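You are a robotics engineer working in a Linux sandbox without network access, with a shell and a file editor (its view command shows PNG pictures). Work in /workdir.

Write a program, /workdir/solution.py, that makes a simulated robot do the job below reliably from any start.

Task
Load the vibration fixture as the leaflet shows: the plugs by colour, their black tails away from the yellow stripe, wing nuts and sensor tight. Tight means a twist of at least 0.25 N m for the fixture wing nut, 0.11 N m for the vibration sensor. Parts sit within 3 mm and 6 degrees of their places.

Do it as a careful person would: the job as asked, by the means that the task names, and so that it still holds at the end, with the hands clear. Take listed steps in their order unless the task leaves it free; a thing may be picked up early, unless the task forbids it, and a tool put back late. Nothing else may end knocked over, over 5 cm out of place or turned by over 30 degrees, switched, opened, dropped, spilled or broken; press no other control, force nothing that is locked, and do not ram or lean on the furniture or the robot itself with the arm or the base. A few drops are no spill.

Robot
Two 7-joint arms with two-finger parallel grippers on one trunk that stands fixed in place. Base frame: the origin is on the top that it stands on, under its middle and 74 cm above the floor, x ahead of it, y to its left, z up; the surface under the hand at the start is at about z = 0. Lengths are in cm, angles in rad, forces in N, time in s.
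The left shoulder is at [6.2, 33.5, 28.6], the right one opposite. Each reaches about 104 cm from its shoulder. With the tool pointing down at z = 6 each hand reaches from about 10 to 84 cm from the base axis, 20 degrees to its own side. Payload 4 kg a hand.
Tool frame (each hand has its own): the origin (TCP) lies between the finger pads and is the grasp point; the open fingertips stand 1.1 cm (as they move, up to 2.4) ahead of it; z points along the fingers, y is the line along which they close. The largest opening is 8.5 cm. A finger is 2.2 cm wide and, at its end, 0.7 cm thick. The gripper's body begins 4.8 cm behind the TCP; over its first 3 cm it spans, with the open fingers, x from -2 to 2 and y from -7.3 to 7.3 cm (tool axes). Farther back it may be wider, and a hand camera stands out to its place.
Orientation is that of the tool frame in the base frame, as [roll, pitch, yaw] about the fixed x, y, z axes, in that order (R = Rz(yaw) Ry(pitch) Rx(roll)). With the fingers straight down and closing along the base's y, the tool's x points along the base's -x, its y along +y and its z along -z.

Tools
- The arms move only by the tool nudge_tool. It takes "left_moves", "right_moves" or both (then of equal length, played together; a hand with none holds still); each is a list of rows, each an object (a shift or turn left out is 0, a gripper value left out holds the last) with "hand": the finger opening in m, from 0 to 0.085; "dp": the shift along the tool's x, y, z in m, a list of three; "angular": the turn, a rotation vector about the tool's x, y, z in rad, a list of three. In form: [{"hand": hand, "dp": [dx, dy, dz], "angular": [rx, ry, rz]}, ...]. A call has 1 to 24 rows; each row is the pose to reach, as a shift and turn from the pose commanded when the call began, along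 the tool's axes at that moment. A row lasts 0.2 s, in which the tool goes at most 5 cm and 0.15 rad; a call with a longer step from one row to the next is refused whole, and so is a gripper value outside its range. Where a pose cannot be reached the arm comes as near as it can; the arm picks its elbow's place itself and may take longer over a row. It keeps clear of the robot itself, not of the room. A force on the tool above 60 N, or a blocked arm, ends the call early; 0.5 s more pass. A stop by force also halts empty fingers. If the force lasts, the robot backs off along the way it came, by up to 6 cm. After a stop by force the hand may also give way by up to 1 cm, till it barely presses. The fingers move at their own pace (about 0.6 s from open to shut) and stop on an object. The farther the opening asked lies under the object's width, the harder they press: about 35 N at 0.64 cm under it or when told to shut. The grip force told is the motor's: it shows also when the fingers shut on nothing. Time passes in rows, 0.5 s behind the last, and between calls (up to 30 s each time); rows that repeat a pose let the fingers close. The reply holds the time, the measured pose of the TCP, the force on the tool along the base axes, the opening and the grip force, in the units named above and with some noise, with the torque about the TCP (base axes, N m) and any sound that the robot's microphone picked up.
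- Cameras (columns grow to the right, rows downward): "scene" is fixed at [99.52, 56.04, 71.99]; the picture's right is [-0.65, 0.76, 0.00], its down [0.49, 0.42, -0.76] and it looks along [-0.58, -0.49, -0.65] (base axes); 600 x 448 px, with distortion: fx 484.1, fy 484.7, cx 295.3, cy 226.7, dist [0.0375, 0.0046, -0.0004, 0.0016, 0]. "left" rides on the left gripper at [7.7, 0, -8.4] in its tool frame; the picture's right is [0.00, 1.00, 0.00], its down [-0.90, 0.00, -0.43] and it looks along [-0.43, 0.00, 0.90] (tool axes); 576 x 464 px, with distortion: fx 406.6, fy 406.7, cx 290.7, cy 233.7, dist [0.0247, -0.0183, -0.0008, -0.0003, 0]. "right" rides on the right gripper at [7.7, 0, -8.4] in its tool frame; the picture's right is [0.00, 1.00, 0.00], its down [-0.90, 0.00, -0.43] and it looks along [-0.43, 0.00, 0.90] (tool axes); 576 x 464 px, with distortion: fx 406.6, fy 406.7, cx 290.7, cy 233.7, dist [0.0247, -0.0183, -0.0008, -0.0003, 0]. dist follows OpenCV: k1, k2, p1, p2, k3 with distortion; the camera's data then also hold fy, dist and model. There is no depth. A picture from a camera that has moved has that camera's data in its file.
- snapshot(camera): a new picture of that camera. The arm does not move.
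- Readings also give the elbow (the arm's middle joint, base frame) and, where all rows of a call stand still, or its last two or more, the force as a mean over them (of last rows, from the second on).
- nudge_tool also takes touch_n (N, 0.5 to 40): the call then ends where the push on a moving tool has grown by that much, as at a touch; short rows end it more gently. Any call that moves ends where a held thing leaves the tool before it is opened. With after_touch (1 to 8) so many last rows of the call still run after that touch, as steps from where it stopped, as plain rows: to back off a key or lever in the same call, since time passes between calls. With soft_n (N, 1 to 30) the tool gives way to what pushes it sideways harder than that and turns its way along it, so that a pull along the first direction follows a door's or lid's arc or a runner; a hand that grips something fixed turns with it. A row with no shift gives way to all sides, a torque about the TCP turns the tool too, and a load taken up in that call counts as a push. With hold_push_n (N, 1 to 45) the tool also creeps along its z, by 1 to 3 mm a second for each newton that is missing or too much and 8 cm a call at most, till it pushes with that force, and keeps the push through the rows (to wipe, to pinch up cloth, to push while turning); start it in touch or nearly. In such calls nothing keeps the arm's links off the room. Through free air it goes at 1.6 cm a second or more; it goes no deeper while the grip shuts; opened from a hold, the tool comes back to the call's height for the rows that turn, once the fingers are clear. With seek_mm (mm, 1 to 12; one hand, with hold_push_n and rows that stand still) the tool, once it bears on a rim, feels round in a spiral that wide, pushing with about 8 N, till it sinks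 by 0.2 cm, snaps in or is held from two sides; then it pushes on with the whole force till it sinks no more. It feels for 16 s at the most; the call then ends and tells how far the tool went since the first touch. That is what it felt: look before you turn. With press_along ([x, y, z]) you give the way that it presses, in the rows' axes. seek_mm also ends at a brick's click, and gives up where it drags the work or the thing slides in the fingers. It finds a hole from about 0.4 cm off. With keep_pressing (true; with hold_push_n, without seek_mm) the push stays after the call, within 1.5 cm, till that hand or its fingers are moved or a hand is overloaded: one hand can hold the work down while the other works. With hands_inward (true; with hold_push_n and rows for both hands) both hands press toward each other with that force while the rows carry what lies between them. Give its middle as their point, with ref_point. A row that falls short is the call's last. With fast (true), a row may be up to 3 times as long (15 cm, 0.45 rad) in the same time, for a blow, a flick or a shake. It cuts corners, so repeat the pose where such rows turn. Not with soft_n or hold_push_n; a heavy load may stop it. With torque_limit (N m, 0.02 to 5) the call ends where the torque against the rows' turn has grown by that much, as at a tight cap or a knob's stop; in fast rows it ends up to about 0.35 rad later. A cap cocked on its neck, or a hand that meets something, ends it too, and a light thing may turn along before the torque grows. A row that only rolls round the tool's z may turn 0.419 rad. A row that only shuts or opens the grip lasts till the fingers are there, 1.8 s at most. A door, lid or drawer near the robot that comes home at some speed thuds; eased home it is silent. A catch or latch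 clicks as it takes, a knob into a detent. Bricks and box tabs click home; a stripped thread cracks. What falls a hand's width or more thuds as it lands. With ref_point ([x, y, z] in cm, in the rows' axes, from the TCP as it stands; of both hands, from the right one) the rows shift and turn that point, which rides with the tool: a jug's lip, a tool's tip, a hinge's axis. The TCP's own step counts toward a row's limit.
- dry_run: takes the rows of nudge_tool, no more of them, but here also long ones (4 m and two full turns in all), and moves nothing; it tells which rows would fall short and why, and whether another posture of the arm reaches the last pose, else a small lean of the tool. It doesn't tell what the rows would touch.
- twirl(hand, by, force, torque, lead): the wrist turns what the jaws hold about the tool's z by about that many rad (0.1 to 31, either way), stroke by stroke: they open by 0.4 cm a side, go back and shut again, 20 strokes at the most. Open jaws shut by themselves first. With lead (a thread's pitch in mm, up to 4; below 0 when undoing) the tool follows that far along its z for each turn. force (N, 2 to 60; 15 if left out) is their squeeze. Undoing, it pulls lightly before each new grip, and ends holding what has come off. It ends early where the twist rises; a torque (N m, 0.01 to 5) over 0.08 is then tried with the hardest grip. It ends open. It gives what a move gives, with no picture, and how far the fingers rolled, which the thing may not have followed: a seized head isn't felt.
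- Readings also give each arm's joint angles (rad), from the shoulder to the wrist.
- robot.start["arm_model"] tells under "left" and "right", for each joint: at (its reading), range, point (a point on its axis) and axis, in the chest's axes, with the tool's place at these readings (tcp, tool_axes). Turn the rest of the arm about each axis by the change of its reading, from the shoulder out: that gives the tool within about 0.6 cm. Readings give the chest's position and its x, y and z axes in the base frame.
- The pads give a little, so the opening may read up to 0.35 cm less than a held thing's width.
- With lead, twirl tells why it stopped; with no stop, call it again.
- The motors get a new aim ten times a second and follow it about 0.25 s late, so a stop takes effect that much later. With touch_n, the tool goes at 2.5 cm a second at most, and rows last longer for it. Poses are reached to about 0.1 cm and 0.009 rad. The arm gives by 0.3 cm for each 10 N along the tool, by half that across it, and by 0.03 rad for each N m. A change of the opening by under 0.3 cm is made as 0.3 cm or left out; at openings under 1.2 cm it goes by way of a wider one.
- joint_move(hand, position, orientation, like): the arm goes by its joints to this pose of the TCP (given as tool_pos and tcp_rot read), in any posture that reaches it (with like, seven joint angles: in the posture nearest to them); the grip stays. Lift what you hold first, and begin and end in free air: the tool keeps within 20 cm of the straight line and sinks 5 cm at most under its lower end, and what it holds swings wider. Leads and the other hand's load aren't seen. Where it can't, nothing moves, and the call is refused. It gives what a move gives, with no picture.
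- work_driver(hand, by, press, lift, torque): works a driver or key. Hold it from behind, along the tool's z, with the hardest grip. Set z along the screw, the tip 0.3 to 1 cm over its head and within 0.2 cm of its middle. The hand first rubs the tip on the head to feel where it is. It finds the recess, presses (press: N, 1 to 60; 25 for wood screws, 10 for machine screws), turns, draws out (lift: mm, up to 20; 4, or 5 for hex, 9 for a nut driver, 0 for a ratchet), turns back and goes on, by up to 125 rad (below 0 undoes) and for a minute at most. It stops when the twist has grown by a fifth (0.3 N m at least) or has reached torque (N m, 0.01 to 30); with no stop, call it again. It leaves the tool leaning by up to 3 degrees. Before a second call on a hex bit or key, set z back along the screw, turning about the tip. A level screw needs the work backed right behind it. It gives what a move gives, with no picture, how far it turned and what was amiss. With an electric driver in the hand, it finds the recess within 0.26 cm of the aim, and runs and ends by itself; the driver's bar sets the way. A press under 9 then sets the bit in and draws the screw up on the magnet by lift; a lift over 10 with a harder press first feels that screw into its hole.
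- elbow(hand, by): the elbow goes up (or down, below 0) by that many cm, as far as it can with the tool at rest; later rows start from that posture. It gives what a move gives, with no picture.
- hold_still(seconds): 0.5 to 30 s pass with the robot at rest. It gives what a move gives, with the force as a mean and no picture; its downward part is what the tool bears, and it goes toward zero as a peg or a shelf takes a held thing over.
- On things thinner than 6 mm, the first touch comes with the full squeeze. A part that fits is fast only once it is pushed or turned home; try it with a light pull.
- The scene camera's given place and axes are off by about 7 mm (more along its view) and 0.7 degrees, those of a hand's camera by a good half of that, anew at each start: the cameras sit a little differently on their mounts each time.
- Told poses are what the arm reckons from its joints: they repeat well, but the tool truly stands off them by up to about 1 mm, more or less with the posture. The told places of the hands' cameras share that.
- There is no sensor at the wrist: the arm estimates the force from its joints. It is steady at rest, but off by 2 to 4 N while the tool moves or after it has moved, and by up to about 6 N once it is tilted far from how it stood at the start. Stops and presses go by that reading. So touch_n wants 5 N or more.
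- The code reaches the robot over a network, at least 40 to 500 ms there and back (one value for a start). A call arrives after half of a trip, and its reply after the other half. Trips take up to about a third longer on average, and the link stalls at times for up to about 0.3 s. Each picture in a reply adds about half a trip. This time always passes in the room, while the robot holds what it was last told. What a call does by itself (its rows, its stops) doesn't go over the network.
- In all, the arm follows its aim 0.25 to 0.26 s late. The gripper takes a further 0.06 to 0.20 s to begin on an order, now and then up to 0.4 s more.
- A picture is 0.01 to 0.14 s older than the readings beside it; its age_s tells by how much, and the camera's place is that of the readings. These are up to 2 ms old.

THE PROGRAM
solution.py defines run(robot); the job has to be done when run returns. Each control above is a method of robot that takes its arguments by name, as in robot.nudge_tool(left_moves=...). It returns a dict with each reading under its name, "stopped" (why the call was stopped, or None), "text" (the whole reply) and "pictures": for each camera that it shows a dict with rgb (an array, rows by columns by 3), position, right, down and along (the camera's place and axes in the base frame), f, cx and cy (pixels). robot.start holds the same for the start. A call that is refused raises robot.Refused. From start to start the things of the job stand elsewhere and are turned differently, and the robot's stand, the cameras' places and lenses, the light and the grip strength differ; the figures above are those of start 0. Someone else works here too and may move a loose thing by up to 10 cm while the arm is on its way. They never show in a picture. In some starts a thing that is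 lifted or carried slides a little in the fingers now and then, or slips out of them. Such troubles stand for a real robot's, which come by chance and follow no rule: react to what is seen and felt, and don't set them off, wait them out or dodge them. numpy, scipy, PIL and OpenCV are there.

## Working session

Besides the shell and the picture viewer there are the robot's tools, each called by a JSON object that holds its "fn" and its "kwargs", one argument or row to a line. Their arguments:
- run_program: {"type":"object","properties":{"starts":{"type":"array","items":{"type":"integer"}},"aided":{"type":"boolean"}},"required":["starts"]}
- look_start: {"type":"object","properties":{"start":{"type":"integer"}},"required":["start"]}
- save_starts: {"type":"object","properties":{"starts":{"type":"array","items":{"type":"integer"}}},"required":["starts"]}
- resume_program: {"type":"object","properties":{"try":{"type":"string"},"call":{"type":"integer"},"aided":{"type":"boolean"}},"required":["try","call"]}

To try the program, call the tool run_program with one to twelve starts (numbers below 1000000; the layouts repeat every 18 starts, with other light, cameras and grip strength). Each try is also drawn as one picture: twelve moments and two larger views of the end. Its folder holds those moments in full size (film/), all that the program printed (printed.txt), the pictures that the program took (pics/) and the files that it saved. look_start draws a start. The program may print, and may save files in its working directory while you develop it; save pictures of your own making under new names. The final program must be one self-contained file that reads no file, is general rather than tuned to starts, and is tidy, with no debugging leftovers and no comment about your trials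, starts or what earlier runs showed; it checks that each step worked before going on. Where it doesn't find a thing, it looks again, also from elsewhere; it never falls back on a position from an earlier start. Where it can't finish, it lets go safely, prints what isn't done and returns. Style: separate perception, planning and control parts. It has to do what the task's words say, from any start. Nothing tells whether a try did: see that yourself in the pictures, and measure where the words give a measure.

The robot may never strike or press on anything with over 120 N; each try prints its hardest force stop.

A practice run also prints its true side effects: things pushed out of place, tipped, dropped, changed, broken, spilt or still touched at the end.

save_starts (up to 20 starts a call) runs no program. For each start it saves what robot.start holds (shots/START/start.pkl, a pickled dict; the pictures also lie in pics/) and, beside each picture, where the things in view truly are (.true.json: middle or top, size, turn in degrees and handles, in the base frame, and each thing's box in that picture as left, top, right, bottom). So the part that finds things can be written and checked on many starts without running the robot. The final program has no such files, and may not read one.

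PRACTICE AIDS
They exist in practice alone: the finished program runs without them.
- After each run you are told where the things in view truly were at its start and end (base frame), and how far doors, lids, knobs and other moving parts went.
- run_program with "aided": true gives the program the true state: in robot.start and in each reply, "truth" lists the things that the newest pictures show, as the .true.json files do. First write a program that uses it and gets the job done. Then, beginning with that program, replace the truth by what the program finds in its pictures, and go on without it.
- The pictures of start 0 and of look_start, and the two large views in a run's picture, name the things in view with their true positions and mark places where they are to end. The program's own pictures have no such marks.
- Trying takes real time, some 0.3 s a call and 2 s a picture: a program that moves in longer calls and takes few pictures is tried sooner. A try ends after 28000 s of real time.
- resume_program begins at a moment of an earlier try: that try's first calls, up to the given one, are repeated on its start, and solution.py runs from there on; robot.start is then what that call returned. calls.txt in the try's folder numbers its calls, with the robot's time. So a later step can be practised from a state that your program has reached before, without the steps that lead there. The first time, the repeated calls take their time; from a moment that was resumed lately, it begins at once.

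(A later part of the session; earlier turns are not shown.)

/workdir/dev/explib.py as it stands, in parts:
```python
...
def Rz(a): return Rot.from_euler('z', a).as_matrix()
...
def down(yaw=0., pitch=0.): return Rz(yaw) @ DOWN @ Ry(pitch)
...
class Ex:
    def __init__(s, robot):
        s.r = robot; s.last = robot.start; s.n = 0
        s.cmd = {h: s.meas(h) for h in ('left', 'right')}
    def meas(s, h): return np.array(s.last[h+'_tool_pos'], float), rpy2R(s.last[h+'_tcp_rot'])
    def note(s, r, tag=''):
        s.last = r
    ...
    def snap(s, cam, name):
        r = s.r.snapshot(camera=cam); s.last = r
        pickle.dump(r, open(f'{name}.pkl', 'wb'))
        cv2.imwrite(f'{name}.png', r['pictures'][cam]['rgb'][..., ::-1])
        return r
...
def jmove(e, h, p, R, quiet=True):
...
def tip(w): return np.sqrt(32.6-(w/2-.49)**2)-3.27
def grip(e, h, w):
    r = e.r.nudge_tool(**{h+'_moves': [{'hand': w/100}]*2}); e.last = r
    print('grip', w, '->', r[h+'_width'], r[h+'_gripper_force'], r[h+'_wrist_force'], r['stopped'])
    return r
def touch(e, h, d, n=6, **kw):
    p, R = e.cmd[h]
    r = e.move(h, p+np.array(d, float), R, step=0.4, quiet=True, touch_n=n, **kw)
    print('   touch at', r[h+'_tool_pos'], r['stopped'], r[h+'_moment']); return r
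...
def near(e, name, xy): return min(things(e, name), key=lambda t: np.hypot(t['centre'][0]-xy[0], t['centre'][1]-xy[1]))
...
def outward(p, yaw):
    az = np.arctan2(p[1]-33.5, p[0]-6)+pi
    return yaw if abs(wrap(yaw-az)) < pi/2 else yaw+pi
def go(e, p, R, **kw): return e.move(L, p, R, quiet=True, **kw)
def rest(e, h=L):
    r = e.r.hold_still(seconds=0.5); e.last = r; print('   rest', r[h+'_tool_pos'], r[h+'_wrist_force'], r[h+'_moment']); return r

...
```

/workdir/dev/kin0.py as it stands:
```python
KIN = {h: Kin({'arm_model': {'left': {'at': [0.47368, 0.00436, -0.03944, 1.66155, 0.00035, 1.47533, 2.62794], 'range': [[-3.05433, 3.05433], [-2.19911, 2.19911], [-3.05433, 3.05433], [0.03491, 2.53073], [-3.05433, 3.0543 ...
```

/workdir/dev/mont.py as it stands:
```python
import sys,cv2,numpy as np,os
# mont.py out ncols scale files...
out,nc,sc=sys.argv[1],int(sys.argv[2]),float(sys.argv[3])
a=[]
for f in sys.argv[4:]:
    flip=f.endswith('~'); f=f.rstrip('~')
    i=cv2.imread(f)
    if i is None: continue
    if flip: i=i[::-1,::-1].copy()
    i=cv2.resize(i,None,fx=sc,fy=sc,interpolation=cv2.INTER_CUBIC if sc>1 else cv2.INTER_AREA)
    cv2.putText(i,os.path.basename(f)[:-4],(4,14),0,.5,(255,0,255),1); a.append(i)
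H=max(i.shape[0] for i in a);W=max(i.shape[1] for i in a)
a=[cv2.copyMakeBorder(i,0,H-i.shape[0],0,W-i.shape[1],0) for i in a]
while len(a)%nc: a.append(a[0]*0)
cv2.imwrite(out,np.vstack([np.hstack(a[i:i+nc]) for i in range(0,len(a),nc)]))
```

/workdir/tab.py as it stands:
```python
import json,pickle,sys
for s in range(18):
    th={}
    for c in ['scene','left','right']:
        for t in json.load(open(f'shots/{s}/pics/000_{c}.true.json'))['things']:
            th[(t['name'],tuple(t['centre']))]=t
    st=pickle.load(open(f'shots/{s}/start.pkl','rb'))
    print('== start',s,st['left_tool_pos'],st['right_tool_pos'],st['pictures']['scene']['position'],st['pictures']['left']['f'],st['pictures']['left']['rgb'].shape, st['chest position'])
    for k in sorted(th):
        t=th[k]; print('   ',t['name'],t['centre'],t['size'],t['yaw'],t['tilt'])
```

```bash
cd /workdir; python tab.py | head -330; cat dev/kin0.py | head -20; tail -30 runs/010_start0/calls.txt
```

```text
== start 0 [33.31, 17.47, 36.74] [42.27, -18.2, 37.51] [99.52 56.04 71.99] 406.6 (464, 576, 3) [-0.01, 0.0, 28.58]
    blue field plug [9.8, -2.2, 1.4] [2.8, 8.7, 2.8] 7.0 0
    blue field plug [24.3, 7.6, 1.4] [2.8, 8.7, 2.8] -169.0 0
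    clamp bar [66.5, -9.2, 1.0] [20.0, 3.2, 1.9] -9.0 0
    fixture base [44.9, 12.6, 5.7] [21.0, 11.0, 11.5] 3.0 0
    fixture wing nut [41.5, 2.2, 0.9] [3.9, 1.7, 2.0] 146.0 90
    fixture wing nut [48.3, -6.2, 0.9] [3.9, 1.7, 2.0] -21.0 90
    grey field plug [5.1, 10.7, 1.4] [2.8, 8.7, 2.8] -65.0 0
    grey field plug [20.1, -6.2, 1.4] [2.8, 8.7, 2.8] 179.0 0
    leaflet [50.8, -26.5, 13.3] [42.0, 19.3, 26.5] 180.0 0
    orange field plug [17.7, 7.7, 1.4] [2.8, 8.7, 2.8] 173.0 0
    orange field plug [27.6, -6.8, 1.4] [2.8, 8.7, 2.8] -169.0 0
    patch chart [37.0, -50.1, 13.3] [42.0, 19.3, 26.5] 0.0 0
    plug saddle [65.0, 28.5, 1.8] [20.0, 4.6, 3.6] 10.0 0
    plug saddle [68.0, 8.5, 1.8] [20.0, 4.6, 3.6] -174.0 0
    vibration sensor [33.2, -4.1, 0.9] [1.9, 2.2, 3.2] -84.0 92
== start 1 [36.03, 28.64, 38.78] [37.36, -4.56, 33.99] [112.94  59.11  75.17] 406.6 (464, 576, 3) [0.01, 0.01, 28.58]
    blue field plug [14.5, 5.8, 1.4] [2.8, 8.7, 2.8] -133.0 0
    blue field plug [37.4, 5.3, 1.4] [2.8, 8.7, 2.8] -179.0 0
    clamp bar [81.4, -5.1, 1.0] [20.0, 3.2, 1.9] 170.0 0
    fixture base [50.3, 19.0, 5.7] [21.0, 11.0, 11.5] -64.0 0
    fixture wing nut [58.8, -8.2, 0.9] [3.9, 1.7, 2.0] -126.0 90
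    fixture wing nut [65.0, 11.6, 0.9] [3.9, 1.7, 2.0] -15.0 90
    grey field plug [18.2, 19.0, 1.4] [2.8, 8.7, 2.8] 141.0 0
    grey field plug [28.2, 4.2, 1.4] [2.8, 8.7, 2.8] -179.0 0
    leaflet [51.3, -25.8, 13.3] [42.0, 19.3, 26.5] 176.0 0
    orange field plug [33.2, 16.6, 1.4] [2.8, 8.7, 2.8] 133.0 0
    orange field plug [38.7, -8.9, 1.4] [2.8, 8.7, 2.8] -141.0 0
    plug saddle [75.6, 19.4, 1.8] [20.0, 4.6, 3.6] 6.0 0
    plug saddle [79.1, 6.7, 1.8] [20.0, 4.6, 3.6] 175.0 0
    vibration sensor [48.8, 3.0, 0.9] [1.9, 2.2, 3.2] 31.0 92
== start 2 [41.04, 20.62, 30.06] [42.02, -18.67, 38.32] [102.48  39.8   84.49] 406.6 (464, 576, 3) [-0.0, -0.0, 28.56]
    blue field plug [10.8, -10.8, 1.4] [2.8, 8.7, 2.8] -23.0 0
    blue field plug [32.2, 9.9, 1.4] [2.8, 8.7, 2.8] -20.0 0
    clamp bar [74.2, -9.1, 1.0] [20.0, 3.2, 1.9] 3.0 0
    fixture base [52.9, 8.2, 5.7] [21.0, 11.0, 11.5] -107.0 0
    fixture wing nut [47.2, -12.2, 0.9] [3.9, 1.7, 2.0] -25.0 90
    fixture wing nut [58.3, -10.4, 0.9] [3.9, 1.7, 2.0] 133.0 90
    grey field plug [23.2, 20.5, 1.4] [2.8, 8.7, 2.8] 12.0 0
    grey field plug [27.5, -2.4, 1.4] [2.8, 8.7, 2.8] -180.0 0
    leaflet [49.9, -27.1, 13.3] [42.0, 19.3, 26.5] 180.0 0
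    orange field plug [20.6, 2.1, 1.4] [2.8, 8.7, 2.8] 157.0 0
    orange field plug [40.3, -10.2, 1.4] [2.8, 8.7, 2.8] 159.0 0
    patch chart [42.0, -50.1, 13.3] [42.0, 19.3, 26.5] 0.0 0
    plug saddle [76.0, 12.7, 1.8] [20.0, 4.6, 3.6] -175.0 0
    plug saddle [77.3, 0.9, 1.8] [20.0, 4.6, 3.6] -175.0 0
    vibration sensor [36.1, -1.2, 0.9] [1.9, 2.2, 3.2] 24.0 92
== start 3 [42.79, 16.81, 33.28] [42.28, -18.07, 33.46] [113.44  54.45  81.8 ] 406.6 (464, 576, 3) [-0.0, -0.01, 28.59]
    blue field plug [16.0, 9.9, 1.4] [2.8, 8.7, 2.8] -150.0 0
    blue field plug [36.0, 8.1, 1.4] [2.8, 8.7, 2.8] 178.0 0
    clamp bar [80.8, -10.5, 1.0] [20.0, 3.2, 1.9] -166.0 0
    fixture base [51.9, 7.4, 5.7] [21.0, 11.0, 11.5] 170.0 0
    fixture wing nut [59.1, -12.7, 0.9] [3.9, 1.7, 2.0] 53.0 90
    fixture wing nut [61.0, -5.3, 0.9] [3.9, 1.7, 2.0] -137.0 90
    grey field plug [26.1, 8.7, 1.4] [2.8, 8.7, 2.8] 42.0 0
    grey field plug [31.1, -15.9, 1.4] [2.8, 8.7, 2.8] -153.0 0
    leaflet [60.6, -26.9, 13.3] [42.0, 19.3, 26.5] -179.0 0
    orange field plug [36.7, -5.2, 1.4] [2.8, 8.7, 2.8] 172.0 0
    orange field plug [37.7, 22.4, 1.4] [2.8, 8.7, 2.8] -66.0 0
    patch chart [47.0, -50.1, 13.3] [42.0, 19.3, 26.5] 0.0 0
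    plug saddle [70.3, 27.4, 1.8] [20.0, 4.6, 3.6] -28.0 0
    plug saddle [76.7, 6.1, 1.8] [20.0, 4.6, 3.6] -130.0 0
    vibration sensor [48.1, -8.5, 0.9] [1.9, 2.2, 3.2] 10.0 92
== start 4 [39.69, 23.22, 32.78] [42.97, -16.29, 32.91] [126.71  48.26 115.48] 406.6 (464, 576, 3) [0.01, -0.01, 28.57]
    blue field plug [14.8, -4.3, 1.4] [2.8, 8.7, 2.8] 33.0 0
    blue field plug [31.7, 3.2, 1.4] [2.8, 8.7, 2.8] 30.0 0
    clamp bar [67.2, 1.7, 1.0] [20.0, 3.2, 1.9] -89.0 0
    fixture base [48.0, 5.0, 5.7] [21.0, 11.0, 11.5] -180.0 0
    fixture wing nut [43.7, -11.5, 0.9] [3.9, 1.7, 2.0] 143.0 90
    fixture wing nut [46.7, -5.9, 0.9] [3.9, 1.7, 2.0] -144.0 90
    grey field plug [15.1, 9.1, 1.4] [2.8, 8.7, 2.8] -9.0 0
    grey field plug [24.3, -8.2, 1.4] [2.8, 8.7, 2.8] -180.0 0
    leaflet [48.0, -26.9, 13.3] [42.0, 19.3, 26.5] -180.0 0
    orange field plug [24.0, 12.0, 1.4] [2.8, 8.7, 2.8] 164.0 0
    orange field plug [31.9, -7.4, 1.4] [2.8, 8.7, 2.8] 122.0 0
    patch chart [42.0, -50.1, 13.3] [42.0, 19.3, 26.5] 0.0 0
    plug saddle [56.2, 22.4, 1.8] [20.0, 4.6, 3.6] 118.0 0
    plug saddle [83.9, 3.3, 1.8] [20.0, 4.6, 3.6] 23.0 0
    vibration sensor [40.7, -6.0, 0.9] [1.9, 2.2, 3.2] -157.0 92
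== start 5 [34.39, 15.33, 38.83] [36.26, -9.97, 38.86] [150.16  64.63  86.73] 406.6 (464, 576, 3) [-0.01, 0.02, 28.59]
    blue field plug [11.9, -8.9, 1.4] [2.8, 8.7, 2.8] -118.0 0
    blue field plug [34.0, 13.0, 1.4] [2.8, 8.7, 2.8] 68.0 0
    clamp bar [79.1, -8.3, 1.0] [20.0, 3.2, 1.9] -159.0 0
    fixture base [51.6, 19.5, 5.7] [21.0, 11.0, 11.5] 114.0 0
    fixture wing nut [55.0, -0.5, 0.9] [3.9, 1.7, 2.0] -23.0 90
    fixture wing nut [61.0, -10.5, 0.9] [3.9, 1.7, 2.0] 125.0 90
    grey field plug [20.0, 22.1, 1.4] [2.8, 8.7, 2.8] -61.0 0
    grey field plug [24.6, -9.1, 1.4] [2.8, 8.7, 2.8] 176.0 0
    leaflet [46.8, -27.2, 13.3] [42.0, 19.3, 26.5] -179.0 0
    orange field plug [23.9, 4.9, 1.4] [2.8, 8.7, 2.8] 99.0 0
    orange field plug [30.2, -10.1, 1.4] [2.8, 8.7, 2.8] -165.0 0
    plug saddle [72.0, 1.3, 1.8] [20.0, 4.6, 3.6] 180.0 0
    plug saddle [78.2, 13.2, 1.8] [20.0, 4.6, 3.6] -37.0 0
    vibration sensor [40.4, -1.6, 0.9] [1.9, 2.2, 3.2] 59.0 92
== start 6 [40.13, 22.49, 30.64] [35.48, -12.43, 39.23] [116.8   47.25  68.17] 406.6 (464, 576, 3) [0.01, -0.0, 28.62]
    blue field plug [18.8, -4.1, 1.4] [2.8, 8.7, 2.8] 173.0 0
    blue field plug [31.5, 12.1, 1.4] [2.8, 8.7, 2.8] -168.0 0
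    clamp bar [59.2, 8.1, 1.0] [20.0, 3.2, 1.9] -87.0 0
    fixture base [45.3, 17.3, 5.7] [21.0, 11.0, 11.5] 64.0 0
    fixture wing nut [41.4, 1.6, 0.9] [3.9, 1.7, 2.0] 74.0 90
    fixture wing nut [56.1, -6.3, 0.9] [3.9, 1.7, 2.0] 58.0 90
    grey field plug [8.7, -9.0, 1.4] [2.8, 8.7, 2.8] 14.0 0
    grey field plug [17.5, -17.5, 1.4] [2.8, 8.7, 2.8] 140.0 0
    leaflet [48.0, -26.9, 13.3] [42.0, 19.3, 26.5] -180.0 0
    orange field plug [17.7, 14.3, 1.4] [2.8, 8.7, 2.8] -59.0 0
    orange field plug [34.7, -4.8, 1.4] [2.8, 8.7, 2.8] -88.0 0
    plug saddle [74.7, 19.6, 1.8] [20.0, 4.6, 3.6] -44.0 0
    plug saddle [78.7, 2.1, 1.8] [20.0, 4.6, 3.6] 157.0 0
    vibration sensor [38.3, -12.7, 0.9] [1.9, 2.2, 3.2] 149.0 92
== start 7 [35.18, 13.29, 37.98] [48.42, -24.76, 33.37] [97.23 40.71 85.4 ] 406.6 (464, 576, 3) [-0.0, -0.01, 28.57]
    blue field plug [16.6, -18.5, 1.4] [2.8, 8.7, 2.8] 144.0 0
    blue field plug [38.9, 18.2, 1.4] [2.8, 8.7, 2.8] 152.0 0
    clamp bar [77.0, -6.3, 1.0] [20.0, 3.2, 1.9] 172.0 0
    fixture base [45.6, 2.0, 5.7] [21.0, 11.0, 11.5] -176.0 0
    fixture wing nut [36.4, -9.3, 0.9] [3.9, 1.7, 2.0] -26.0 90
    fixture wing nut [59.8, -4.0, 0.9] [3.9, 1.7, 2.0] -78.0 90
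    grey field plug [9.4, 0.2, 1.4] [2.8, 8.7, 2.8] -179.0 0
    grey field plug [23.1, 3.3, 1.4] [2.8, 8.7, 2.8] 173.0 0
    leaflet [48.9, -27.3, 13.3] [42.0, 19.3, 26.5] 179.0 0
    orange field plug [19.8, -9.2, 1.4] [2.8, 8.7, 2.8] -99.0 0
    orange field plug [29.7, 6.1, 1.4] [2.8, 8.7, 2.8] -20.0 0
    patch chart [42.0, -50.1, 13.3] [42.0, 19.3, 26.5] 0.0 0
    plug saddle [56.9, 16.3, 1.8] [20.0, 4.6, 3.6] -11.0 0
    plug saddle [71.8, 4.7, 1.8] [20.0, 4.6, 3.6] -175.0 0
    vibration sensor [29.8, -4.7, 0.9] [1.9, 2.2, 3.2] 142.0 92
== start 8 [31.99, 19.97, 40.08] [35.18, -13.34, 38.96] [112.44  43.15  76.87] 406.6 (464, 576, 3) [-0.0, -0.0, 28.59]
    blue field plug [21.0, -10.4, 1.4] [2.8, 8.7, 2.8] 155.0 0
    blue field plug [30.3, 17.0, 1.4] [2.8, 8.7, 2.8] -117.0 0
    clamp bar [72.9, -7.9, 1.0] [20.0, 3.2, 1.9] 14.0 0
    fixture base [48.0, 16.2, 5.7] [21.0, 11.0, 11.5] -101.0 0
    fixture wing nut [51.0, -9.0, 0.9] [3.9, 1.7, 2.0] -121.0 90
    fixture wing nut [51.7, -1.9, 0.9] [3.9, 1.7, 2.0] -139.0 90
    grey field plug [13.5, 2.1, 1.4] [2.8, 8.7, 2.8] -13.0 0
    grey field plug [25.6, 1.3, 1.4] [2.8, 8.7, 2.8] 178.0 0
    leaflet [48.0, -26.9, 13.3] [42.0, 19.3, 26.5] -180.0 0
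    orange field plug [28.0, 9.7, 1.4] [2.8, 8.7, 2.8] -94.0 0
    orange field plug [36.2, -1.5, 1.4] [2.8, 8.7, 2.8] -177.0 0
    plug saddle [70.9, 4.6, 1.8] [20.0, 4.6, 3.6] 172.0 0
    plug saddle [74.5, 23.9, 1.8] [20.0, 4.6, 3.6] 163.0 0
    vibration sensor [41.6, -11.3, 0.9] [1.9, 2.2, 3.2] -51.0 92
== start 9 [42.96, 16.43, 35.2] [40.88, -21.1, 39.75] [93.3  38.83 93.49] 406.6 (464, 576, 3) [0.01, 0.01, 28.58]
    blue field plug [11.2, 8.5, 1.4] [2.8, 8.7, 2.8] -61.0 0
    blue field plug [41.3, 24.8, 1.4] [2.8, 8.7, 2.8] 93.0 0
    clamp bar [74.1, -21.7, 1.0] [20.0, 3.2, 1.9] 112.0 0
    fixture base [48.0, 5.0, 5.7] [21.0, 11.0, 11.5] -180.0 0
    fixture wing nut [53.5, -5.0, 0.9] [3.9, 1.7, 2.0] 22.0 90
    fixture wing nut [63.0, -0.9, 0.9] [3.9, 1.7, 2.0] 157.0 90
    grey field plug [23.2, -8.8, 1.4] [2.8, 8.7, 2.8] -168.0 0
    grey field plug [27.1, 19.7, 1.4] [2.8, 8.7, 2.8] -83.0 0
    leaflet [42.7, -26.7, 13.3] [42.0, 19.3, 26.5] 178.0 0
    orange field plug [23.5, 8.0, 1.4] [2.8, 8.7, 2.8] 122.0 0
    orange field plug [32.2, -1.4, 1.4] [2.8, 8.7, 2.8] -12.0 0
    patch chart [42.0, -50.1, 13.3] [42.0, 19.3, 26.5] 0.0 0
    plug saddle [71.5, 25.7, 1.8] [20.0, 4.6, 3.6] -161.0 0
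    plug saddle [73.7, 8.9, 1.8] [20.0, 4.6, 3.6] -173.0 0
    vibration sensor [41.4, -8.3, 0.9] [1.9, 2.2, 3.2] 180.0 92
== start 10 [33.97, 16.22, 39.09] [42.83, -16.8, 36.87] [89.12 49.21 94.95] 406.6 (464, 576, 3) [0.01, 0.01, 28.56]
    blue field plug [11.9, -3.6, 1.4] [2.8, 8.7, 2.8] -158.0 0
    blue field plug [37.7, 7.5, 1.4] [2.8, 8.7, 2.8] 6.0 0
    clamp bar [74.2, 2.0, 1.0] [20.0, 3.2, 1.9] 18.0 0
    fixture base [50.0, 13.6, 5.7] [21.0, 11.0, 11.5] -104.0 0
    fixture wing nut [49.8, -7.3, 0.9] [3.9, 1.7, 2.0] 47.0 90
    fixture wing nut [57.4, -6.8, 0.9] [3.9, 1.7, 2.0] 132.0 90
    grey field plug [13.6, 6.2, 1.4] [2.8, 8.7, 2.8] 63.0 0
    grey field plug [26.9, -7.7, 1.4] [2.8, 8.7, 2.8] 175.0 0
    leaflet [46.8, -27.1, 13.3] [42.0, 19.3, 26.5] 180.0 0
    orange field plug [24.5, 11.9, 1.4] [2.8, 8.7, 2.8] -139.0 0
    orange field plug [35.8, -4.4, 1.4] [2.8, 8.7, 2.8] 130.0 0
    patch chart [42.0, -50.1, 13.3] [42.0, 19.3, 26.5] 0.0 0
    plug saddle [74.7, -10.6, 1.8] [20.0, 4.6, 3.6] 164.0 0
    plug saddle [75.0, 20.8, 1.8] [20.0, 4.6, 3.6] -10.0 0
    vibration sensor [43.8, -5.2, 0.9] [1.9, 2.2, 3.2] -76.0 92
== start 11 [45.71, -4.97, 39.95] [42.87, -50.08, 36.83] [ -23.32 -151.75  118.44] 406.6 (464, 576, 3) [-0.01, 0.01, 28.59]
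    blue field plug [25.6, -30.1, 1.4] [2.8, 8.7, 2.8] 82.0 0
    blue field plug [36.8, -50.1, 1.4] [2.8, 8.7, 2.8] -113.0 0
    clamp bar [49.5, 13.8, 1.0] [20.0, 3.2, 1.9] -158.0 0
    fixture base [22.2, -15.1, 5.7] [21.0, 11.0, 11.5] -141.0 0
    fixture wing nut [45.0, -15.5, 1.0] [3.9, 1.7, 2.0] -122.0 0
    fixture wing nut [48.9, 0.1, 0.9] [3.9, 1.7, 2.0] 6.0 90
    grey field plug [27.0, -54.1, 1.4] [2.8, 8.7, 2.8] 32.0 0
    grey field plug [45.7, -42.0, 1.4] [2.8, 8.7, 2.8] -110.0 0
    leaflet [62.1, -25.5, 13.3] [42.0, 19.3, 26.5] -89.0 0
    orange field plug [31.9, -38.3, 1.4] [2.8, 8.7, 2.8] 18.0 0
    orange field plug [45.4, -33.8, 1.4] [2.8, 8.7, 2.8] 107.0 0
    plug saddle [14.0, 9.8, 1.8] [20.0, 4.6, 3.6] 120.0 0
    plug saddle [27.3, 9.4, 1.8] [20.0, 4.6, 3.6] -90.0 0
    vibration sensor [45.0, -25.8, 0.9] [1.9, 2.2, 3.2] 31.0 92
== start 12 [49.63, 22.06, 29.71] [34.81, -14.39, 38.54] [109.25  72.97  66.15] 406.6 (464, 576, 3) [0.0, 0.0, 28.59]
    blue field plug [13.7, 3.8, 1.4] [2.8, 8.7, 2.8] -36.0 0
    blue field plug [30.3, 7.1, 1.4] [2.8, 8.7, 2.8] -68.0 0
    clamp bar [77.0, -11.1, 1.0] [20.0, 3.2, 1.9] 3.0 0
    fixture base [47.8, 12.4, 5.7] [21.0, 11.0, 11.5] -115.0 0
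    fixture wing nut [42.1, -11.3, 0.9] [3.9, 1.7, 2.0] 167.0 90
    fixture wing nut [58.6, -11.3, 0.9] [3.9, 1.7, 2.0] 58.0 90
    grey field plug [16.5, 18.4, 1.4] [2.8, 8.7, 2.8] -1.0 0
    grey field plug [22.2, -5.7, 1.4] [2.8, 8.7, 2.8] 173.0 0
    leaflet [41.6, -27.3, 13.3] [42.0, 19.3, 26.5] 180.0 0
    orange field plug [24.5, 22.2, 1.4] [2.8, 8.7, 2.8] -63.0 0
    orange field plug [31.9, -3.2, 1.4] [2.8, 8.7, 2.8] 170.0 0
    plug saddle [65.2, 5.0, 1.8] [20.0, 4.6, 3.6] -99.0 0
    plug saddle [74.7, 15.2, 1.8] [20.0, 4.6, 3.6] -87.0 0
    vibration sensor [49.4, -5.3, 0.9] [1.9, 2.2, 3.2] 102.0 92
== start 13 [41.87, 19.1, 37.01] [43.17, -15.88, 34.49] [105.6   34.06  94.8 ] 406.6 (464, 576, 3) [0.01, 0.0, 28.58]
    blue field plug [10.7, -3.1, 1.4] [2.8, 8.7, 2.8] -97.0 0
    blue field plug [31.1, 19.1, 1.4] [2.8, 8.7, 2.8] -5.0 0
    clamp bar [68.8, -9.2, 1.0] [20.0, 3.2, 1.9] -19.0 0
    fixture base [49.7, 18.5, 5.7] [21.0, 11.0, 11.5] 14.0 0
    fixture wing nut [43.0, 4.6, 0.9] [3.9, 1.7, 2.0] -170.0 90
    fixture wing nut [43.4, -2.3, 0.9] [3.9, 1.7, 2.0] 94.0 90
    grey field plug [10.8, 7.1, 1.4] [2.8, 8.7, 2.8] -102.0 0
    grey field plug [36.0, -2.0, 1.4] [2.8, 8.7, 2.8] 6.0 0
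    leaflet [52.3, -27.4, 13.3] [42.0, 19.3, 26.5] -179.0 0
    orange field plug [24.6, 7.3, 1.4] [2.8, 8.7, 2.8] 177.0 0
    orange field plug [29.2, -5.9, 1.4] [2.8, 8.7, 2.8] -157.0 0
    patch chart [42.0, -50.1, 13.3] [42.0, 19.3, 26.5] 0.0 0
    plug saddle [78.8, 19.5, 1.8] [20.0, 4.6, 3.6] 88.0 0
    plug saddle [85.1, 2.9, 1.8] [20.0, 4.6, 3.6] -173.0 0
    vibration sensor [48.7, -10.5, 0.9] [1.9, 2.2, 3.2] 171.0 92
== start 14 [45.26, 7.74, 37.05] [47.5, -40.24, 33.15] [-11.67  46.71  91.24] 406.6 (464, 576, 3) [0.01, 0.02, 28.57]
    blue field plug [12.0, -22.4, 1.4] [2.8, 8.7, 2.8] 57.0 0
    blue field plug [32.0, -39.9, 1.4] [2.8, 8.7, 2.8] -108.0 0
    clamp bar [48.3, 22.3, 1.0] [20.0, 3.2, 1.9] 39.0 0
    fixture base [19.6, -3.4, 5.7] [21.0, 11.0, 11.5] 174.0 0
    fixture wing nut [39.1, -3.4, 0.9] [3.9, 1.7, 2.0] 88.0 90
    fixture wing nut [44.5, -3.3, 1.0] [3.9, 1.7, 2.0] -115.0 0
    grey field plug [19.8, -41.0, 1.4] [2.8, 8.7, 2.8] -171.0 0
    grey field plug [42.2, -27.1, 1.4] [2.8, 8.7, 2.8] -110.0 0
    leaflet [59.6, -14.7, 13.3] [42.0, 19.3, 26.5] -90.0 0
    orange field plug [26.4, -30.3, 1.4] [2.8, 8.7, 2.8] -71.0 0
    orange field plug [28.5, -16.4, 1.4] [2.8, 8.7, 2.8] 33.0 0
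    plug saddle [23.8, 15.5, 1.8] [20.0, 4.6, 3.6] 94.0 0
    plug saddle [33.1, 21.9, 1.8] [20.0, 4.6, 3.6] -89.0 0
    vibration sensor [40.3, -14.2, 0.9] [1.9, 2.2, 3.2] -107.0 92
== start 15 [36.19, 10.3, 36.91] [34.74, -14.37, 38.4] [ 6.0000e-02 -1.6200e+00  1.0912e+02] 406.6 (464, 576, 3) [0.02, 0.0, 28.59]
    blue field plug [17.3, -19.4, 1.4] [2.8, 8.7, 2.8] 150.0 0
    blue field plug [49.1, -26.8, 1.4] [2.8, 8.7, 2.8] -61.0 0
    clamp bar [42.2, 29.1, 1.0] [20.0, 3.2, 1.9] -102.0 0
    fixture base [20.9, 3.6, 5.7] [21.0, 11.0, 11.5] -27.0 0
    fixture wing nut [36.3, 14.7, 0.9] [3.9, 1.7, 2.0] 71.0 90
    fixture wing nut [46.3, 6.9, 0.9] [3.9, 1.7, 2.0] 82.0 90
    grey field plug [25.7, -32.5, 1.4] [2.8, 8.7, 2.8] 140.0 0
    grey field plug [38.0, -24.5, 1.4] [2.8, 8.7, 2.8] -106.0 0
    leaflet [61.9, 3.0, 13.3] [42.0, 19.3, 26.5] -90.0 0
    orange field plug [27.6, -19.0, 1.4] [2.8, 8.7, 2.8] -89.0 0
    orange field plug [41.2, -11.6, 1.4] [2.8, 8.7, 2.8] -95.0 0
    plug saddle [19.5, 23.0, 1.8] [20.0, 4.6, 3.6] 0.0 0
    plug saddle [26.5, 35.6, 1.8] [20.0, 4.6, 3.6] 171.0 0
    vibration sensor [40.0, -5.8, 0.9] [1.9, 2.2, 3.2] -24.0 92
== start 16 [48.09, 25.28, 34.74] [35.79, -11.65, 39.86] [119.71  25.55  65.5 ] 406.6 (464, 576, 3) [0.0, -0.0, 28.59]
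    blue field plug [14.0, -6.1, 1.4] [2.8, 8.7, 2.8] -138.0 0
    blue field plug [34.6, 0.1, 1.4] [2.8, 8.7, 2.8] -89.0 0
    clamp bar [65.3, -10.7, 1.0] [20.0, 3.2, 1.9] -172.0 0
    fixture base [38.3, 15.7, 5.7] [21.0, 11.0, 11.5] -100.0 0
    fixture wing nut [45.3, -8.3, 0.9] [3.9, 1.7, 2.0] -1.0 90
    fixture wing nut [51.0, -10.3, 0.9] [3.9, 1.7, 2.0] -55.0 90
    grey field plug [13.5, 6.7, 1.4] [2.8, 8.7, 2.8] -161.0 0
    grey field plug [20.7, 17.9, 1.4] [2.8, 8.7, 2.8] -113.0 0
    leaflet [42.0, -26.4, 13.3] [42.0, 19.3, 26.5] 180.0 0
    orange field plug [21.2, 8.6, 1.4] [2.8, 8.7, 2.8] 171.0 0
    orange field plug [27.6, -9.2, 1.4] [2.8, 8.7, 2.8] -142.0 0
    plug saddle [56.1, 19.0, 1.8] [20.0, 4.6, 3.6] -67.0 0
    plug saddle [60.8, 0.4, 1.8] [20.0, 4.6, 3.6] 157.0 0
    vibration sensor [42.4, -2.1, 0.9] [1.9, 2.2, 3.2] 94.0 92
== start 17 [40.16, 22.36, 32.97] [35.25, -13.12, 37.91] [113.24  44.87  70.81] 406.6 (464, 576, 3) [-0.0, -0.01, 28.58]
    blue field plug [13.9, -2.2, 1.4] [2.8, 8.7, 2.8] 84.0 0
    blue field plug [34.6, 13.7, 1.4] [2.8, 8.7, 2.8] -78.0 0
    clamp bar [71.9, -6.2, 1.0] [20.0, 3.2, 1.9] 177.0 0
    fixture base [50.4, 9.9, 5.7] [21.0, 11.0, 11.5] -117.0 0
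    fixture wing nut [35.4, -12.4, 0.9] [3.9, 1.7, 2.0] -69.0 90
    fixture wing nut [58.4, -10.2, 0.9] [3.9, 1.7, 2.0] -58.0 90
    grey field plug [14.2, 17.2, 1.4] [2.8, 8.7, 2.8] 111.0 0
    grey field plug [23.4, -6.1, 1.4] [2.8, 8.7, 2.8] 169.0 0
    leaflet [48.1, -26.6, 13.3] [42.0, 19.3, 26.5] -180.0 0
    orange field plug [24.2, 15.4, 1.4] [2.8, 8.7, 2.8] 150.0 0
    orange field plug [30.3, -3.9, 1.4] [2.8, 8.7, 2.8] 174.0 0
    plug saddle [68.2, 24.2, 1.8] [20.0, 4.6, 3.6] -118.0 0
    plug saddle [74.4, 3.5, 1.8] [20.0, 4.6, 3.6] 160.0 0
    vibration sensor [41.4, -10.7, 0.9] [1.9, 2.2, 3.2] 25.0 92

KIN = {h: Kin({'arm_model': {'left': {'at': [0.47368, 0.00436, -0.03944, 1.66155, 0.00035, 1.47533, 2.62794], 'range': [[-3.05433, 3.05433], [-2.19911, 2.19911], [-3.05433, 3.05433], [0.03491, 2.53073], [-3.05433, 3.05433], [-2.04204, 2.04204], [-3.05433, 3.05433]], 'point': [[6.0, 33.0, -12.83], [6.25, 33.48, 0.0], [6.62, 34.0, 21.04], [6.39, 33.4, 42.08], [24.15, 22.66, 40.1], [33.33, 17.47, 39.09], [33.33, 17.45, 22.35]], 'axis': [[0.0, 0.0, -1.0], [0.4562, 0.8899, 0.0], [0.004, -0.002, 1.0], [0.4909, 0.8712, -0.0002], [0.8672, -0.4887, -0.0951], [0.491, 0.8712, 0.0001], [0.0003, -0.0001, -1.0]], 'slides': [False, False, False, False, False, False, False], 'tcp': [33.33, 17.45, 8.14], 'tool_axes': [[-1.0, -0.0005, -0.0003], [-0.0005, 1.0, -0.0001], [0.0003, -0.0001, -1.0]]}, 'right': {'at': [-0.32655, 0.3173, -0.9999, 1.40935, 0.26581, 1.55683, 2.48797], 'range': [[-3.05433, 3.05433], [-2.19911, 2.19911], [-3.05433, 3.05433], [0.03491, 2.53073], [-3.05433, 3.05433], [-2.04204, 2.04204], [-3.05433, 3.05433]], 'point': [[6.0, -33.0, -12.83], [5.83, -33.51, 0.0], [11.84, -36.22, 19.99], [17.68, -37.83, 40.15], [33.86, -24.67, 40.03], [42.26, -18.22, 39.88],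 [42.25, -18.21, 23.14]], 'axis': [[0.0, 0.0, 1.0], [0.3208, 0.9471, 0.0], [-0.2954, 0.1001, -0.9501], [-0.5837, 0.7684, 0.2625], [-0.7939, -0.6079, 0.0137], [-0.6079, 0.794, -0.0003], [-0.0004, 0.0001, 1.0]], 'slides': [False, False, False, False, False, False, False], 'tcp': [42.26, -18.21, 8.93], 'tool_axes': [[-1.0, 0.0002, -0.0004], [0.0002, 1.0, -0.0001], [0.0004, -0.0001, -1.0]]}}, 'chest position': [-0.01, 0.0, 28.58]}, h) for h in ('left','right')}
148 292.2 s hold_still
149 293.4 s nudge_tool
150 294.7 s nudge_tool
151 294.8 s snapshot
152 298.5 s joint_move
153 300.6 s joint_move
154 300.7 s snapshot
155 306.6 s joint_move
156 308.0 s nudge_tool
157 308.1 s snapshot
158 309.5 s nudge_tool
159 310.4 s nudge_tool
160 311.2 s nudge_tool
161 312.3 s nudge_tool
162 312.4 s snapshot
163 313.6 s nudge_tool
164 313.6 s snapshot
165 315.4 s nudge_tool
166 315.5 s snapshot
167 316.8 s nudge_tool
168 316.9 s snapshot
169 318.6 s nudge_tool
170 318.7 s snapshot
171 319.8 s nudge_tool
172 319.9 s snapshot
173 320.9 s nudge_tool
174 321.0 s snapshot
175 322.1 s nudge_tool
176 322.9 s nudge_tool
177 323.0 s snapshot
```

```bash
cd /workdir; cat > dev/t1.py <<'EOF'

def roll(e, h, ang, hand=None, dz=0., **kw):
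    p, R = e.cmd[h]; n = int(np.ceil(abs(ang)/0.41)); rows = []
    for k in range(1, n+1):
        row = {'angular': [0, 0, ang*k/n]}
        if dz: row['dp'] = [0, 0, dz*k/n/100]
        if hand is not None: row['hand'] = hand/100
        rows.append(row)
    r = e.r.nudge_tool(**{h+'_moves': rows}, **kw); e.last = r
    e.cmd[h] = e.meas(h) if (r['stopped'] or 'hold_push_n' in kw) else (p+R[:, 2]*dz, R@Rz(ang))
    print('roll', ang, '|', r['text'].replace('\n', '; '))
    return r

def run(robot):
    e = Ex(robot); e.kin = KIN
    e.cmd[L] = e.meas(L) if 'left_tool_pos' in robot.start else None
    t = near(e, 'nut', [49, -10]); print(t); a = np.radians(t['yaw'])
    p = np.array([*t['centre'][:2], tip(1.7)+0.15]); R = down(outward(p, a))
    go(e, p+[0, 0, 4], R, hand=3.5); go(e, p, R); grip(e, L, 0); e.snap(L, 'n_grip'); go(e, p+[0, 0, 18], R)
    s = B+BR@[8.8, 0, 0]+[0, 0, 11.5+p[2]]
    R = down(pi+0.9)
    jmove(e, L, s+[0, 0, 4], R); e.snap(L, 'n_over'); go(e, s+[0, 0, .5], R); touch(e, L, [0, 0, -2.5]); rest(e); e.snap(L, 'n_touch'); print(near(e, 'nut', s))
    e.cmd[L] = e.meas(L)
    for i in range(3):
        roll(e, L, pi, hold_push_n=8, torque_limit=0.35); e.snap(L, f'n_t{i}'); print(near(e, 'nut', s))
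        grip(e, L, 4.6); roll(e, L, -pi); e.snap(L, f'n_b{i}'); print(near(e, 'nut', s)); grip(e, L, 0)
    r = robot.twirl(hand=L, by=6.28, force=20, torque=0.35, lead=1.25); print(r['text']); e.snap(L, 'n_tw'); print(near(e, 'nut', s))
EOF
python - <<'EOF'
import re
s=open('/workdir/dev/explib.py').read()
s=s.replace("""        s.r = robot; s.last = robot.start; s.n = 0
""","""        s.r = robot; s.last = robot.start; s.n = 0
        if 'left_tool_pos' not in s.last:
            t = s.last.get('truth'); s.last = robot.hold_still(seconds=0.5); s.last['truth'] = t
""").replace("""r = s.r.snapshot(camera=cam); s.last = r
""","""r = s.r.snapshot(camera=cam); s.last = {**s.last, **r}
""")
open('/workdir/dev/explib.py','w').write(s)
EOF
cat dev/explib.py dev/t1.py dev/kin0.py > solution.py
```

```text
(no output)
```

{"fn": "resume_program", "kwargs": {
  "try": "010_start0",
  "call": 177,
  "aided": true
}}

```text
start 0: the program ran to its end; ended at 401 s after 31 calls; force stops 0; side effects: none; picture: runs/011_start0/film.png
truly, at the start (base frame, cm): fixture base middle [44.9, 12.6, 5.7], turned 3.0 degrees; plug saddle middle [68.0, 8.5, 1.8], turned -174.0 degrees; blue field plug middle [24.3, 7.6, 1.4], turned -169.0 degrees; orange field plug middle [17.7, 7.7, 1.4], turned 173.0 degrees; grey field plug middle [5.1, 10.7, 1.4], turned -65.0 degrees; plug saddle middle [65.0, 28.5, 1.8], turned 10.0 degrees; grey field plug middle [20.1, -6.2, 1.4], turned 179.0 degrees; blue field plug middle [9.8, -2.2, 1.4], turned 7.0 degrees; orange field plug middle [27.6, -6.8, 1.4], turned -169.0 degrees; clamp bar middle [66.5, -9.2, 1.0], turned -9.0 degrees; fixture wing nut middle [41.5, 2.2, 0.9], turned 146.0 degrees; fixture wing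 nut middle [48.3, -6.2, 0.9], turned -21.0 degrees; vibration sensor middle [33.2, -4.1, 0.9], turned -84.0 degrees; leaflet middle [50.8, -26.5, 13.3], turned 180.0 degrees; patch chart middle [37.0, -50.1, 13.3], turned 0.0 degrees
truly, at the end (base frame, cm): fixture base middle [44.9, 12.6, 5.7], turned 3.0 degrees; plug saddle middle [44.9, 12.6, 3.2], turned -177.0 degrees; blue field plug middle [40.2, 13.6, 3.6], turned 4.0 degrees; orange field plug middle [17.7, 7.7, 1.4], turned 173.0 degrees; grey field plug middle [5.1, 10.7, 1.4], turned -65.0 degrees; plug saddle middle [44.9, 12.6, 6.8], turned 3.0 degrees; grey field plug middle [49.4, 14.1, 3.6], turned 4.0 degrees; blue field plug middle [9.8, -2.2, 1.4], turned 7.0 degrees; orange field plug middle [44.8, 13.9, 3.6], turned 3.0 degrees; clamp bar middle [45.0, 12.6, 9.6], turned 3.0 degrees; fixture wing nut middle [42.4, 3.6, 0.8], turned 99.0 degrees; fixture wing nut middle [53.7, 13.1, 11.4], turned 28.0 degrees; vibration sensor middle [57.9, 28.5, 1.6], turned 86.0 degrees; patch chart middle [37.0, -50.1, 13.3], turned 0.0 degrees; leaflet middle [50.8, -26.5, 13.3], turned 180.0 degrees; unpolished connector middle [97.5, 8.9, 4.4], turned -180.0 degrees
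1; right_joint angles: [-0.698, -0.129, 0.031, 1.52, 0.003, 1.752, -0.841]; right_elbow: [1.5, -29.9, 70.31]; left joints allow a turn about the tool's z of: [1.92, -5.76]; chest position: [-0.01, 0.0, 28.58]; chest axes: [[1.0, 0.0, 0.0001], [0.0, 1.0, 0.0], [-0.0001, 0.0, 1.0]]; stops so far: 1, the hardest at 74 N
{'name': 'fixture wing nut', 'centre': [53.7, 13.0, 11.4], 'size': [3.9, 1.7, 2.0], 'yaw': -106.0, 'tilt': 0, 'foot_top_z': [10.4, 12.5]}
grip 4.6 -> 4.63 0.0 [-0.5, -0.7, 0.1] None
roll -3.141592653589793 | time_s: 377.0; left_tool_pos: [53.69, 13.03, 12.03]; left_tcp_rot: [-3.142, -0.009, 0.906]; left_wrist_force: [-0.3, 0.2, 1.4]; left_moment: [-0.16, 0.1, -0.06]; left_width: 4.63; left_gripper_force: 0.1; left_joint angles: [1.075, 1.112, 1.454, 1.557, -1.103, 1.466, -0.475]; left_elbow: [25.01, 0.11, 46.61]; right_tool_pos: [24.98, -50.0, 44.98]; right_tcp_rot: [-3.142, 0.002, -1.571]; right_wrist_force: [0.1, -0.8, -0.9]; right_moment: [0.05, 0.02, -0.16]; right_width: 4.55; right_gripper_force: 0.2; right_joint angles: [-0.698, -0.129, 0.031, 1.52, 0.003, 1.752, -0.841]; right_elbow: [1.5, -29.9, 70.31]; left joints allow a turn about the tool's z of: [5.061, -2.618]; chest position: [-0.01, 0.0, 28.58]; chest axes: [[1.0, 0.0, 0.0], [0.0, 1.0, 0.0], [0.0, 0.0, 1.0]]; stops so far: 1, the hardest at 74 N
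{'name': 'fixture wing nut', 'centre': [53.7, 13.0, 11.4], 'size': [3.9, 1.7, 2.0], 'yaw': -106.0, 'tilt': 0, 'foot_top_z': [10.4, 12.5]}
grip 0 -> 1.56 35.4 [-0.5, 0.3, 3.6] None
time_s: 401.0
left_tool_pos: [53.68, 13.03, 12.27]
left_tcp_rot: [-3.14, 0.0, -2.234]
left_wrist_force: [0.1, -1.0, 1.1]
left_mean force: [0.04, -1.25, 1.19]
left_moment: [0.12, 0.03, 0.13]
left_width: 2.44
left_gripper_force: 0.0
left_joint angles: [0.215, 0.695, -0.298, 1.517, 0.23, 0.963, 1.655]
left_elbow: [32.32, 27.9, 61.0]
right_tool_pos: [24.98, -49.99, 44.98]
right_tcp_rot: [-3.142, 0.002, -1.571]
right_wrist_force: [0.1, -0.8, -0.7]
right_mean force: [0.11, -0.83, -0.82]
right_moment: [0.06, 0.02, -0.16]
right_width: 4.55
right_gripper_force: 0.1
right_joint angles: [-0.698, -0.129, 0.031, 1.52, 0.003, 1.752, -0.841]
right_elbow: [1.5, -29.9, 70.31]
chest position: [-0.01, 0.0, 28.58]
chest axes: [[1.0, 0.0, 0.0], [0.0, 1.0, 0.0], [0.0, 0.0, 1.0]]
stops so far: 1, the hardest at 74 N
fingers rolled: 6.283
strokes: 3
{'name': 'fixture wing nut', 'centre': [53.7, 13.1, 11.4], 'size': [3.9, 1.7, 2.0], 'yaw': 28.0, 'tilt': 0, 'foot_top_z': [10.3, 12.4]}
```

```bash
cd /workdir; cat dev/flt.sh; sed -E 's/; right_tool_pos.*chest axes: [^;]*//' runs/011_start0/printed.txt | cut -c1-520 | head -60; cd runs/011_start0; python ../../dev/mont.py m.png 3 0.7 n_grip.png n_over.png n_touch.png n_t0.png n_b0.png n_tw.png
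```

```text
#!/bin/bash
sed -E 's/ q \[[^]]*\]//; s/ik \[[^]]*\]//; s/got \[[^]]*\]//; s/the commanded pose now.*(got|one)//; s/\((left|right) hand\): the force on the tool changed by as much as was asked//' $1 | grep -v "^move.*stop None" | cut -c1-${2:-200}
{'name': 'fixture wing nut', 'centre': [49.1, -9.6, 1.0], 'size': [3.9, 1.7, 2.0], 'yaw': -71.0, 'tilt': 0, 'foot_top_z': [0.0, 2.1]}
move left [49.1  -9.6   6.58] err [ 0.01 -0.05  0.02] [-0.001  0.    -0.008] F [0.2, -1.1, -0.7] w 3.48 q [0.815, 0.929, 0.077, 1.185, -0.072, 1.031, 0.499] t 324.6 stop None [] 1.1
move left [49.1  -9.6   2.58] err [-0.06  0.05 -0.03] [-0.002 -0.002 -0.007] F [0.6, -1.2, 0.1] w 3.48 q [0.812, 0.984, 0.07, 1.211, -0.072, 0.951, 0.501] t 325.6 stop None [] 1.1
grip 0 -> 1.69 35.1 [0.9, -1.1, 1.0] None
move left [49.1  -9.6  20.58] err [-0.06 -0.03  0.04] [-0.002 -0.003 -0.007] F [0.3, 0.4, 0.7] w 1.69 q [0.817, 0.791, 0.087, 0.993, -0.065, 1.365, 0.49] t 328.6 stop None [] 1.7
jmove left [53.7 13.1 18.1] ik [ 0.39  0.6   0.    1.45 -0.    1.1  -1.29] 0.0 got [0.41, 0.597, 0.03, 1.447, -0.023, 1.098, -1.271] err [-0.05  0.03 -0.01] t 334.6 None 6.4
move left [53.69 13.06 14.58] err [-0.05  0.01 -0.08] [ 0.001 -0.003  0.005] F [0.4, 0.3, 0.6] w 1.69 q [0.41, 0.639, 0.031, 1.497, -0.024, 1.005, -1.267] t 335.7 stop None [] 1.1
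move left [53.69 13.06 12.08] err [-0.01 -0.04  1.08] [ 0.001 -0.003  0.005] F [-0.4, -1.0, 2.0] w 1.69 q [0.41, 0.658, 0.031, 1.513, -0.028, 0.972, -1.267] t 337.4 stop stopped in row 6 (left hand): the force on the tool changed by as much as was asked; the commanded pose now lies on the row's line, as far along as the tool got [] 2.6
   touch at [53.68, 13.02, 13.16] stopped in row 6 (left hand): the force on the tool changed by as much as was asked; the commanded pose now lies on the row's line, as far along as the tool got [0.14, 0.16, -0.04]
   rest [53.68, 13.02, 13.16] [-0.2, -0.9, 1.7] [0.14, 0.15, -0.02]
{'name': 'fixture wing nut', 'centre': [53.7, 13.0, 11.6], 'size': [3.9, 1.7, 2.0], 'yaw': 52.0, 'tilt': 0, 'foot_top_z': [10.6, 12.6]}
roll 3.141592653589793 | time_s: 346.8; left_tool_pos: [53.72, 13.07, 13.08]; left_tcp_rot: [-3.138, 0.002, -2.241]; left_wrist_force: [-0.2, -0.9, 0.3]; left_moment: [0.1, 0.09, 0.31]; left_width: 1.69; left_gripper_force: 34.8; left_joint angles: [-0.028, 0.792, -0.75, 1.497, 0.585, 1.082, 1.389]; left_elbow: [35.6, 34.51, 58.39]; stops so far: 1, the hardest at 74 N; stopped in row 8 (left hand): the torque grew by the amount asked; the commanded pose is now the measured one
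{'name': 'fixture wing nut', 'centre': [53.7, 13.0, 11.6], 'size': [3.9, 1.7, 2.0], 'yaw': -126.0, 'tilt': 0, 'foot_top_z': [10.5, 12.6]}
grip 4.6 -> 4.6 0.0 [-0.4, -0.1, 0.0] None
roll -3.141592653589793 | time_s: 351.4; left_tool_pos: [53.75, 13.03, 13.04]; left_tcp_rot: [3.136, -0.007, 0.907]; left_wrist_force: [-0.1, 0.0, 1.6]; left_moment: [-0.01, 0.09, 0.03]; left_width: 4.6; left_gripper_force: 0.1; left_joint angles: [0.984, 0.878, 1.093, 1.545, -0.812, 1.218, -0.661]; left_elbow: [24.88, 6.21, 54.99]; stops so far: 1, the hardest at 74 N
{'name': 'fixture wing nut', 'centre': [53.7, 13.0, 11.6], 'size': [3.9, 1.7, 2.0], 'yaw': -126.0, 'tilt': 0, 'foot_top_z': [10.5, 12.6]}
grip 0 -> 1.69 34.3 [0.6, 0.2, 1.4] None
roll 3.141592653589793 | time_s: 358.3; left_tool_pos: [53.65, 12.98, 13.01]; left_tcp_rot: [-3.138, 0.0, -2.238]; left_wrist_force: [-3.7, 0.5, 8.8]; left_moment: [0.18, 0.27, 0.08]; left_width: 1.69; left_gripper_force: 34.7; left_joint angles: [0.508, 0.66, 0.187, 1.524, -0.141, 0.969, 1.958]; left_elbow: [28.9, 20.91, 61.8]; stops so far: 1, the hardest at 74 N
{'name': 'fixture wing nut', 'centre': [53.7, 13.0, 11.5], 'size': [3.9, 1.7, 2.0], 'yaw': 57.0, 'tilt': 0, 'foot_top_z': [10.5, 12.5]}
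grip 4.6 -> 4.55 0.0 [0.7, -0.2, 0.9] None
roll -3.141592653589793 | time_s: 363.5; left_tool_pos: [53.74, 13.02, 12.66]; left_tcp_rot: [3.14, -0.009, 0.904]; left_wrist_force: [0.5, 0.5, 1.1]; left_moment: [-0.14, 0.39, -0.09]; left_width: 4.55; left_gripper_force: 0.0; left_joint angles: [1.066, 1.058, 1.391, 1.55, -1.044, 1.415, -0.508]; left_elbow: [24.8, 1.21, 48.71]; stops so far: 1, the hardest at 74 N
{'name': 'fixture wing nut', 'centre': [53.7, 13.0, 11.5], 'size': [3.9, 1.7, 2.0], 'yaw': 57.0, 'tilt': 0, 'foot_top_z': [10.5, 12.5]}
grip 0 -> 1.69 34.6 [-1.1, -0.6, 0.6] None
roll 3.141592653589793 | time_s: 371.6; left_tool_pos: [53.64, 12.95, 12.45]; left_tcp_rot: [-3.138, -0.002, -2.239]; left_wrist_force: [-6.0, -0.9, 7.8]; left_moment: [0.3, 0.05, 0.11]; left_width: 1.56; left_gripper_force: 34.7; left_joint angles: [0.726, 0.71, 0.555, 1.539, -0.421, 1.011, 2.185]; left_elbow: [27.1, 15.09, 60.29]; stops so far: 1, the hardest at 74 N
{'name': 'fixture wing nut', 'centre': [53.7, 13.0, 11.4], 'size': [3.9, 1.7, 2.0], 'yaw': -106.0, 'tilt': 0, 'foot_top_z': [10.4, 12.5]}
grip 4.6 -> 4.63 0.0 [-0.5, -0.7, 0.1] None
roll -3.141592653589793 | time_s: 377.0; left_tool_pos: [53.69, 13.03, 12.03]; left_tcp_rot: [-3.142, -0.009, 0.906]; left_wrist_force: [-0.3, 0.2, 1.4]; left_moment: [-0.16, 0.1, -0.06]; left_width: 4.63; left_gripper_force: 0.1; left_joint angles: [1.075, 1.112, 1.454, 1.557, -1.103, 1.466, -0.475]; left_elbow: [25.01, 0.11, 46.61]; stops so far: 1, the hardest at 74 N
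{'name': 'fixture wing nut', 'centre': [53.7, 13.0, 11.4], 'size': [3.9, 1.7, 2.0], 'yaw': -106.0, 'tilt': 0, 'foot_top_z': [10.4, 12.5]}
grip 0 -> 1.56 35.4 [-0.5, 0.3, 3.6] None
time_s: 401.0
left_tool_pos: [53.68, 13.03, 12.27]
left_tcp_rot: [-3.14, 0.0, -2.234]
left_wrist_force: [0.1, -1.0, 1.1]
left_mean force: [0.04, -1.25, 1.19]
left_moment: [0.12, 0.03, 0.13]
left_width: 2.44
left_gripper_force: 0.0
left_joint angles: [0.215, 0.695, -0.298, 1.517, 0.23, 0.963, 1.655]
left_elbow: [32.32, 27.9, 61.0]
right_tool_pos: [24.98, -49.99, 44.98]
right_tcp_rot: [-3.142, 0.002, -1.571]
right_wrist_force: [0.1, -0.8, -0.7]
right_mean force: [0.11, -0.83, -0.82]
right_moment: [0.06, 0.02, -0.16]
right_width: 4.55
right_gripper_force: 0.1
right_joint angles: [-0.698, -0.129, 0.031, 1.52, 0.003, 1.752, -0.841]
right_elbow: [1.5, -29.9, 70.31]
chest position: [-0.01, 0.0, 28.58]
chest axes: [[1.0, 0.0, 0.0], [0.0, 1.0, 0.0], [0.0, 0.0, 1.0]]
stops so far: 1, the hardest at 74 N
fingers rolled: 6.283
strokes: 3
{'name': 'fixture wing nut', 'centre': [53.7, 13.1, 11.4], 'size': [3.9, 1.7, 2.0], 'yaw': 28.0, 'tilt': 0, 'foot_top_z': [10.3, 12.4]}
```

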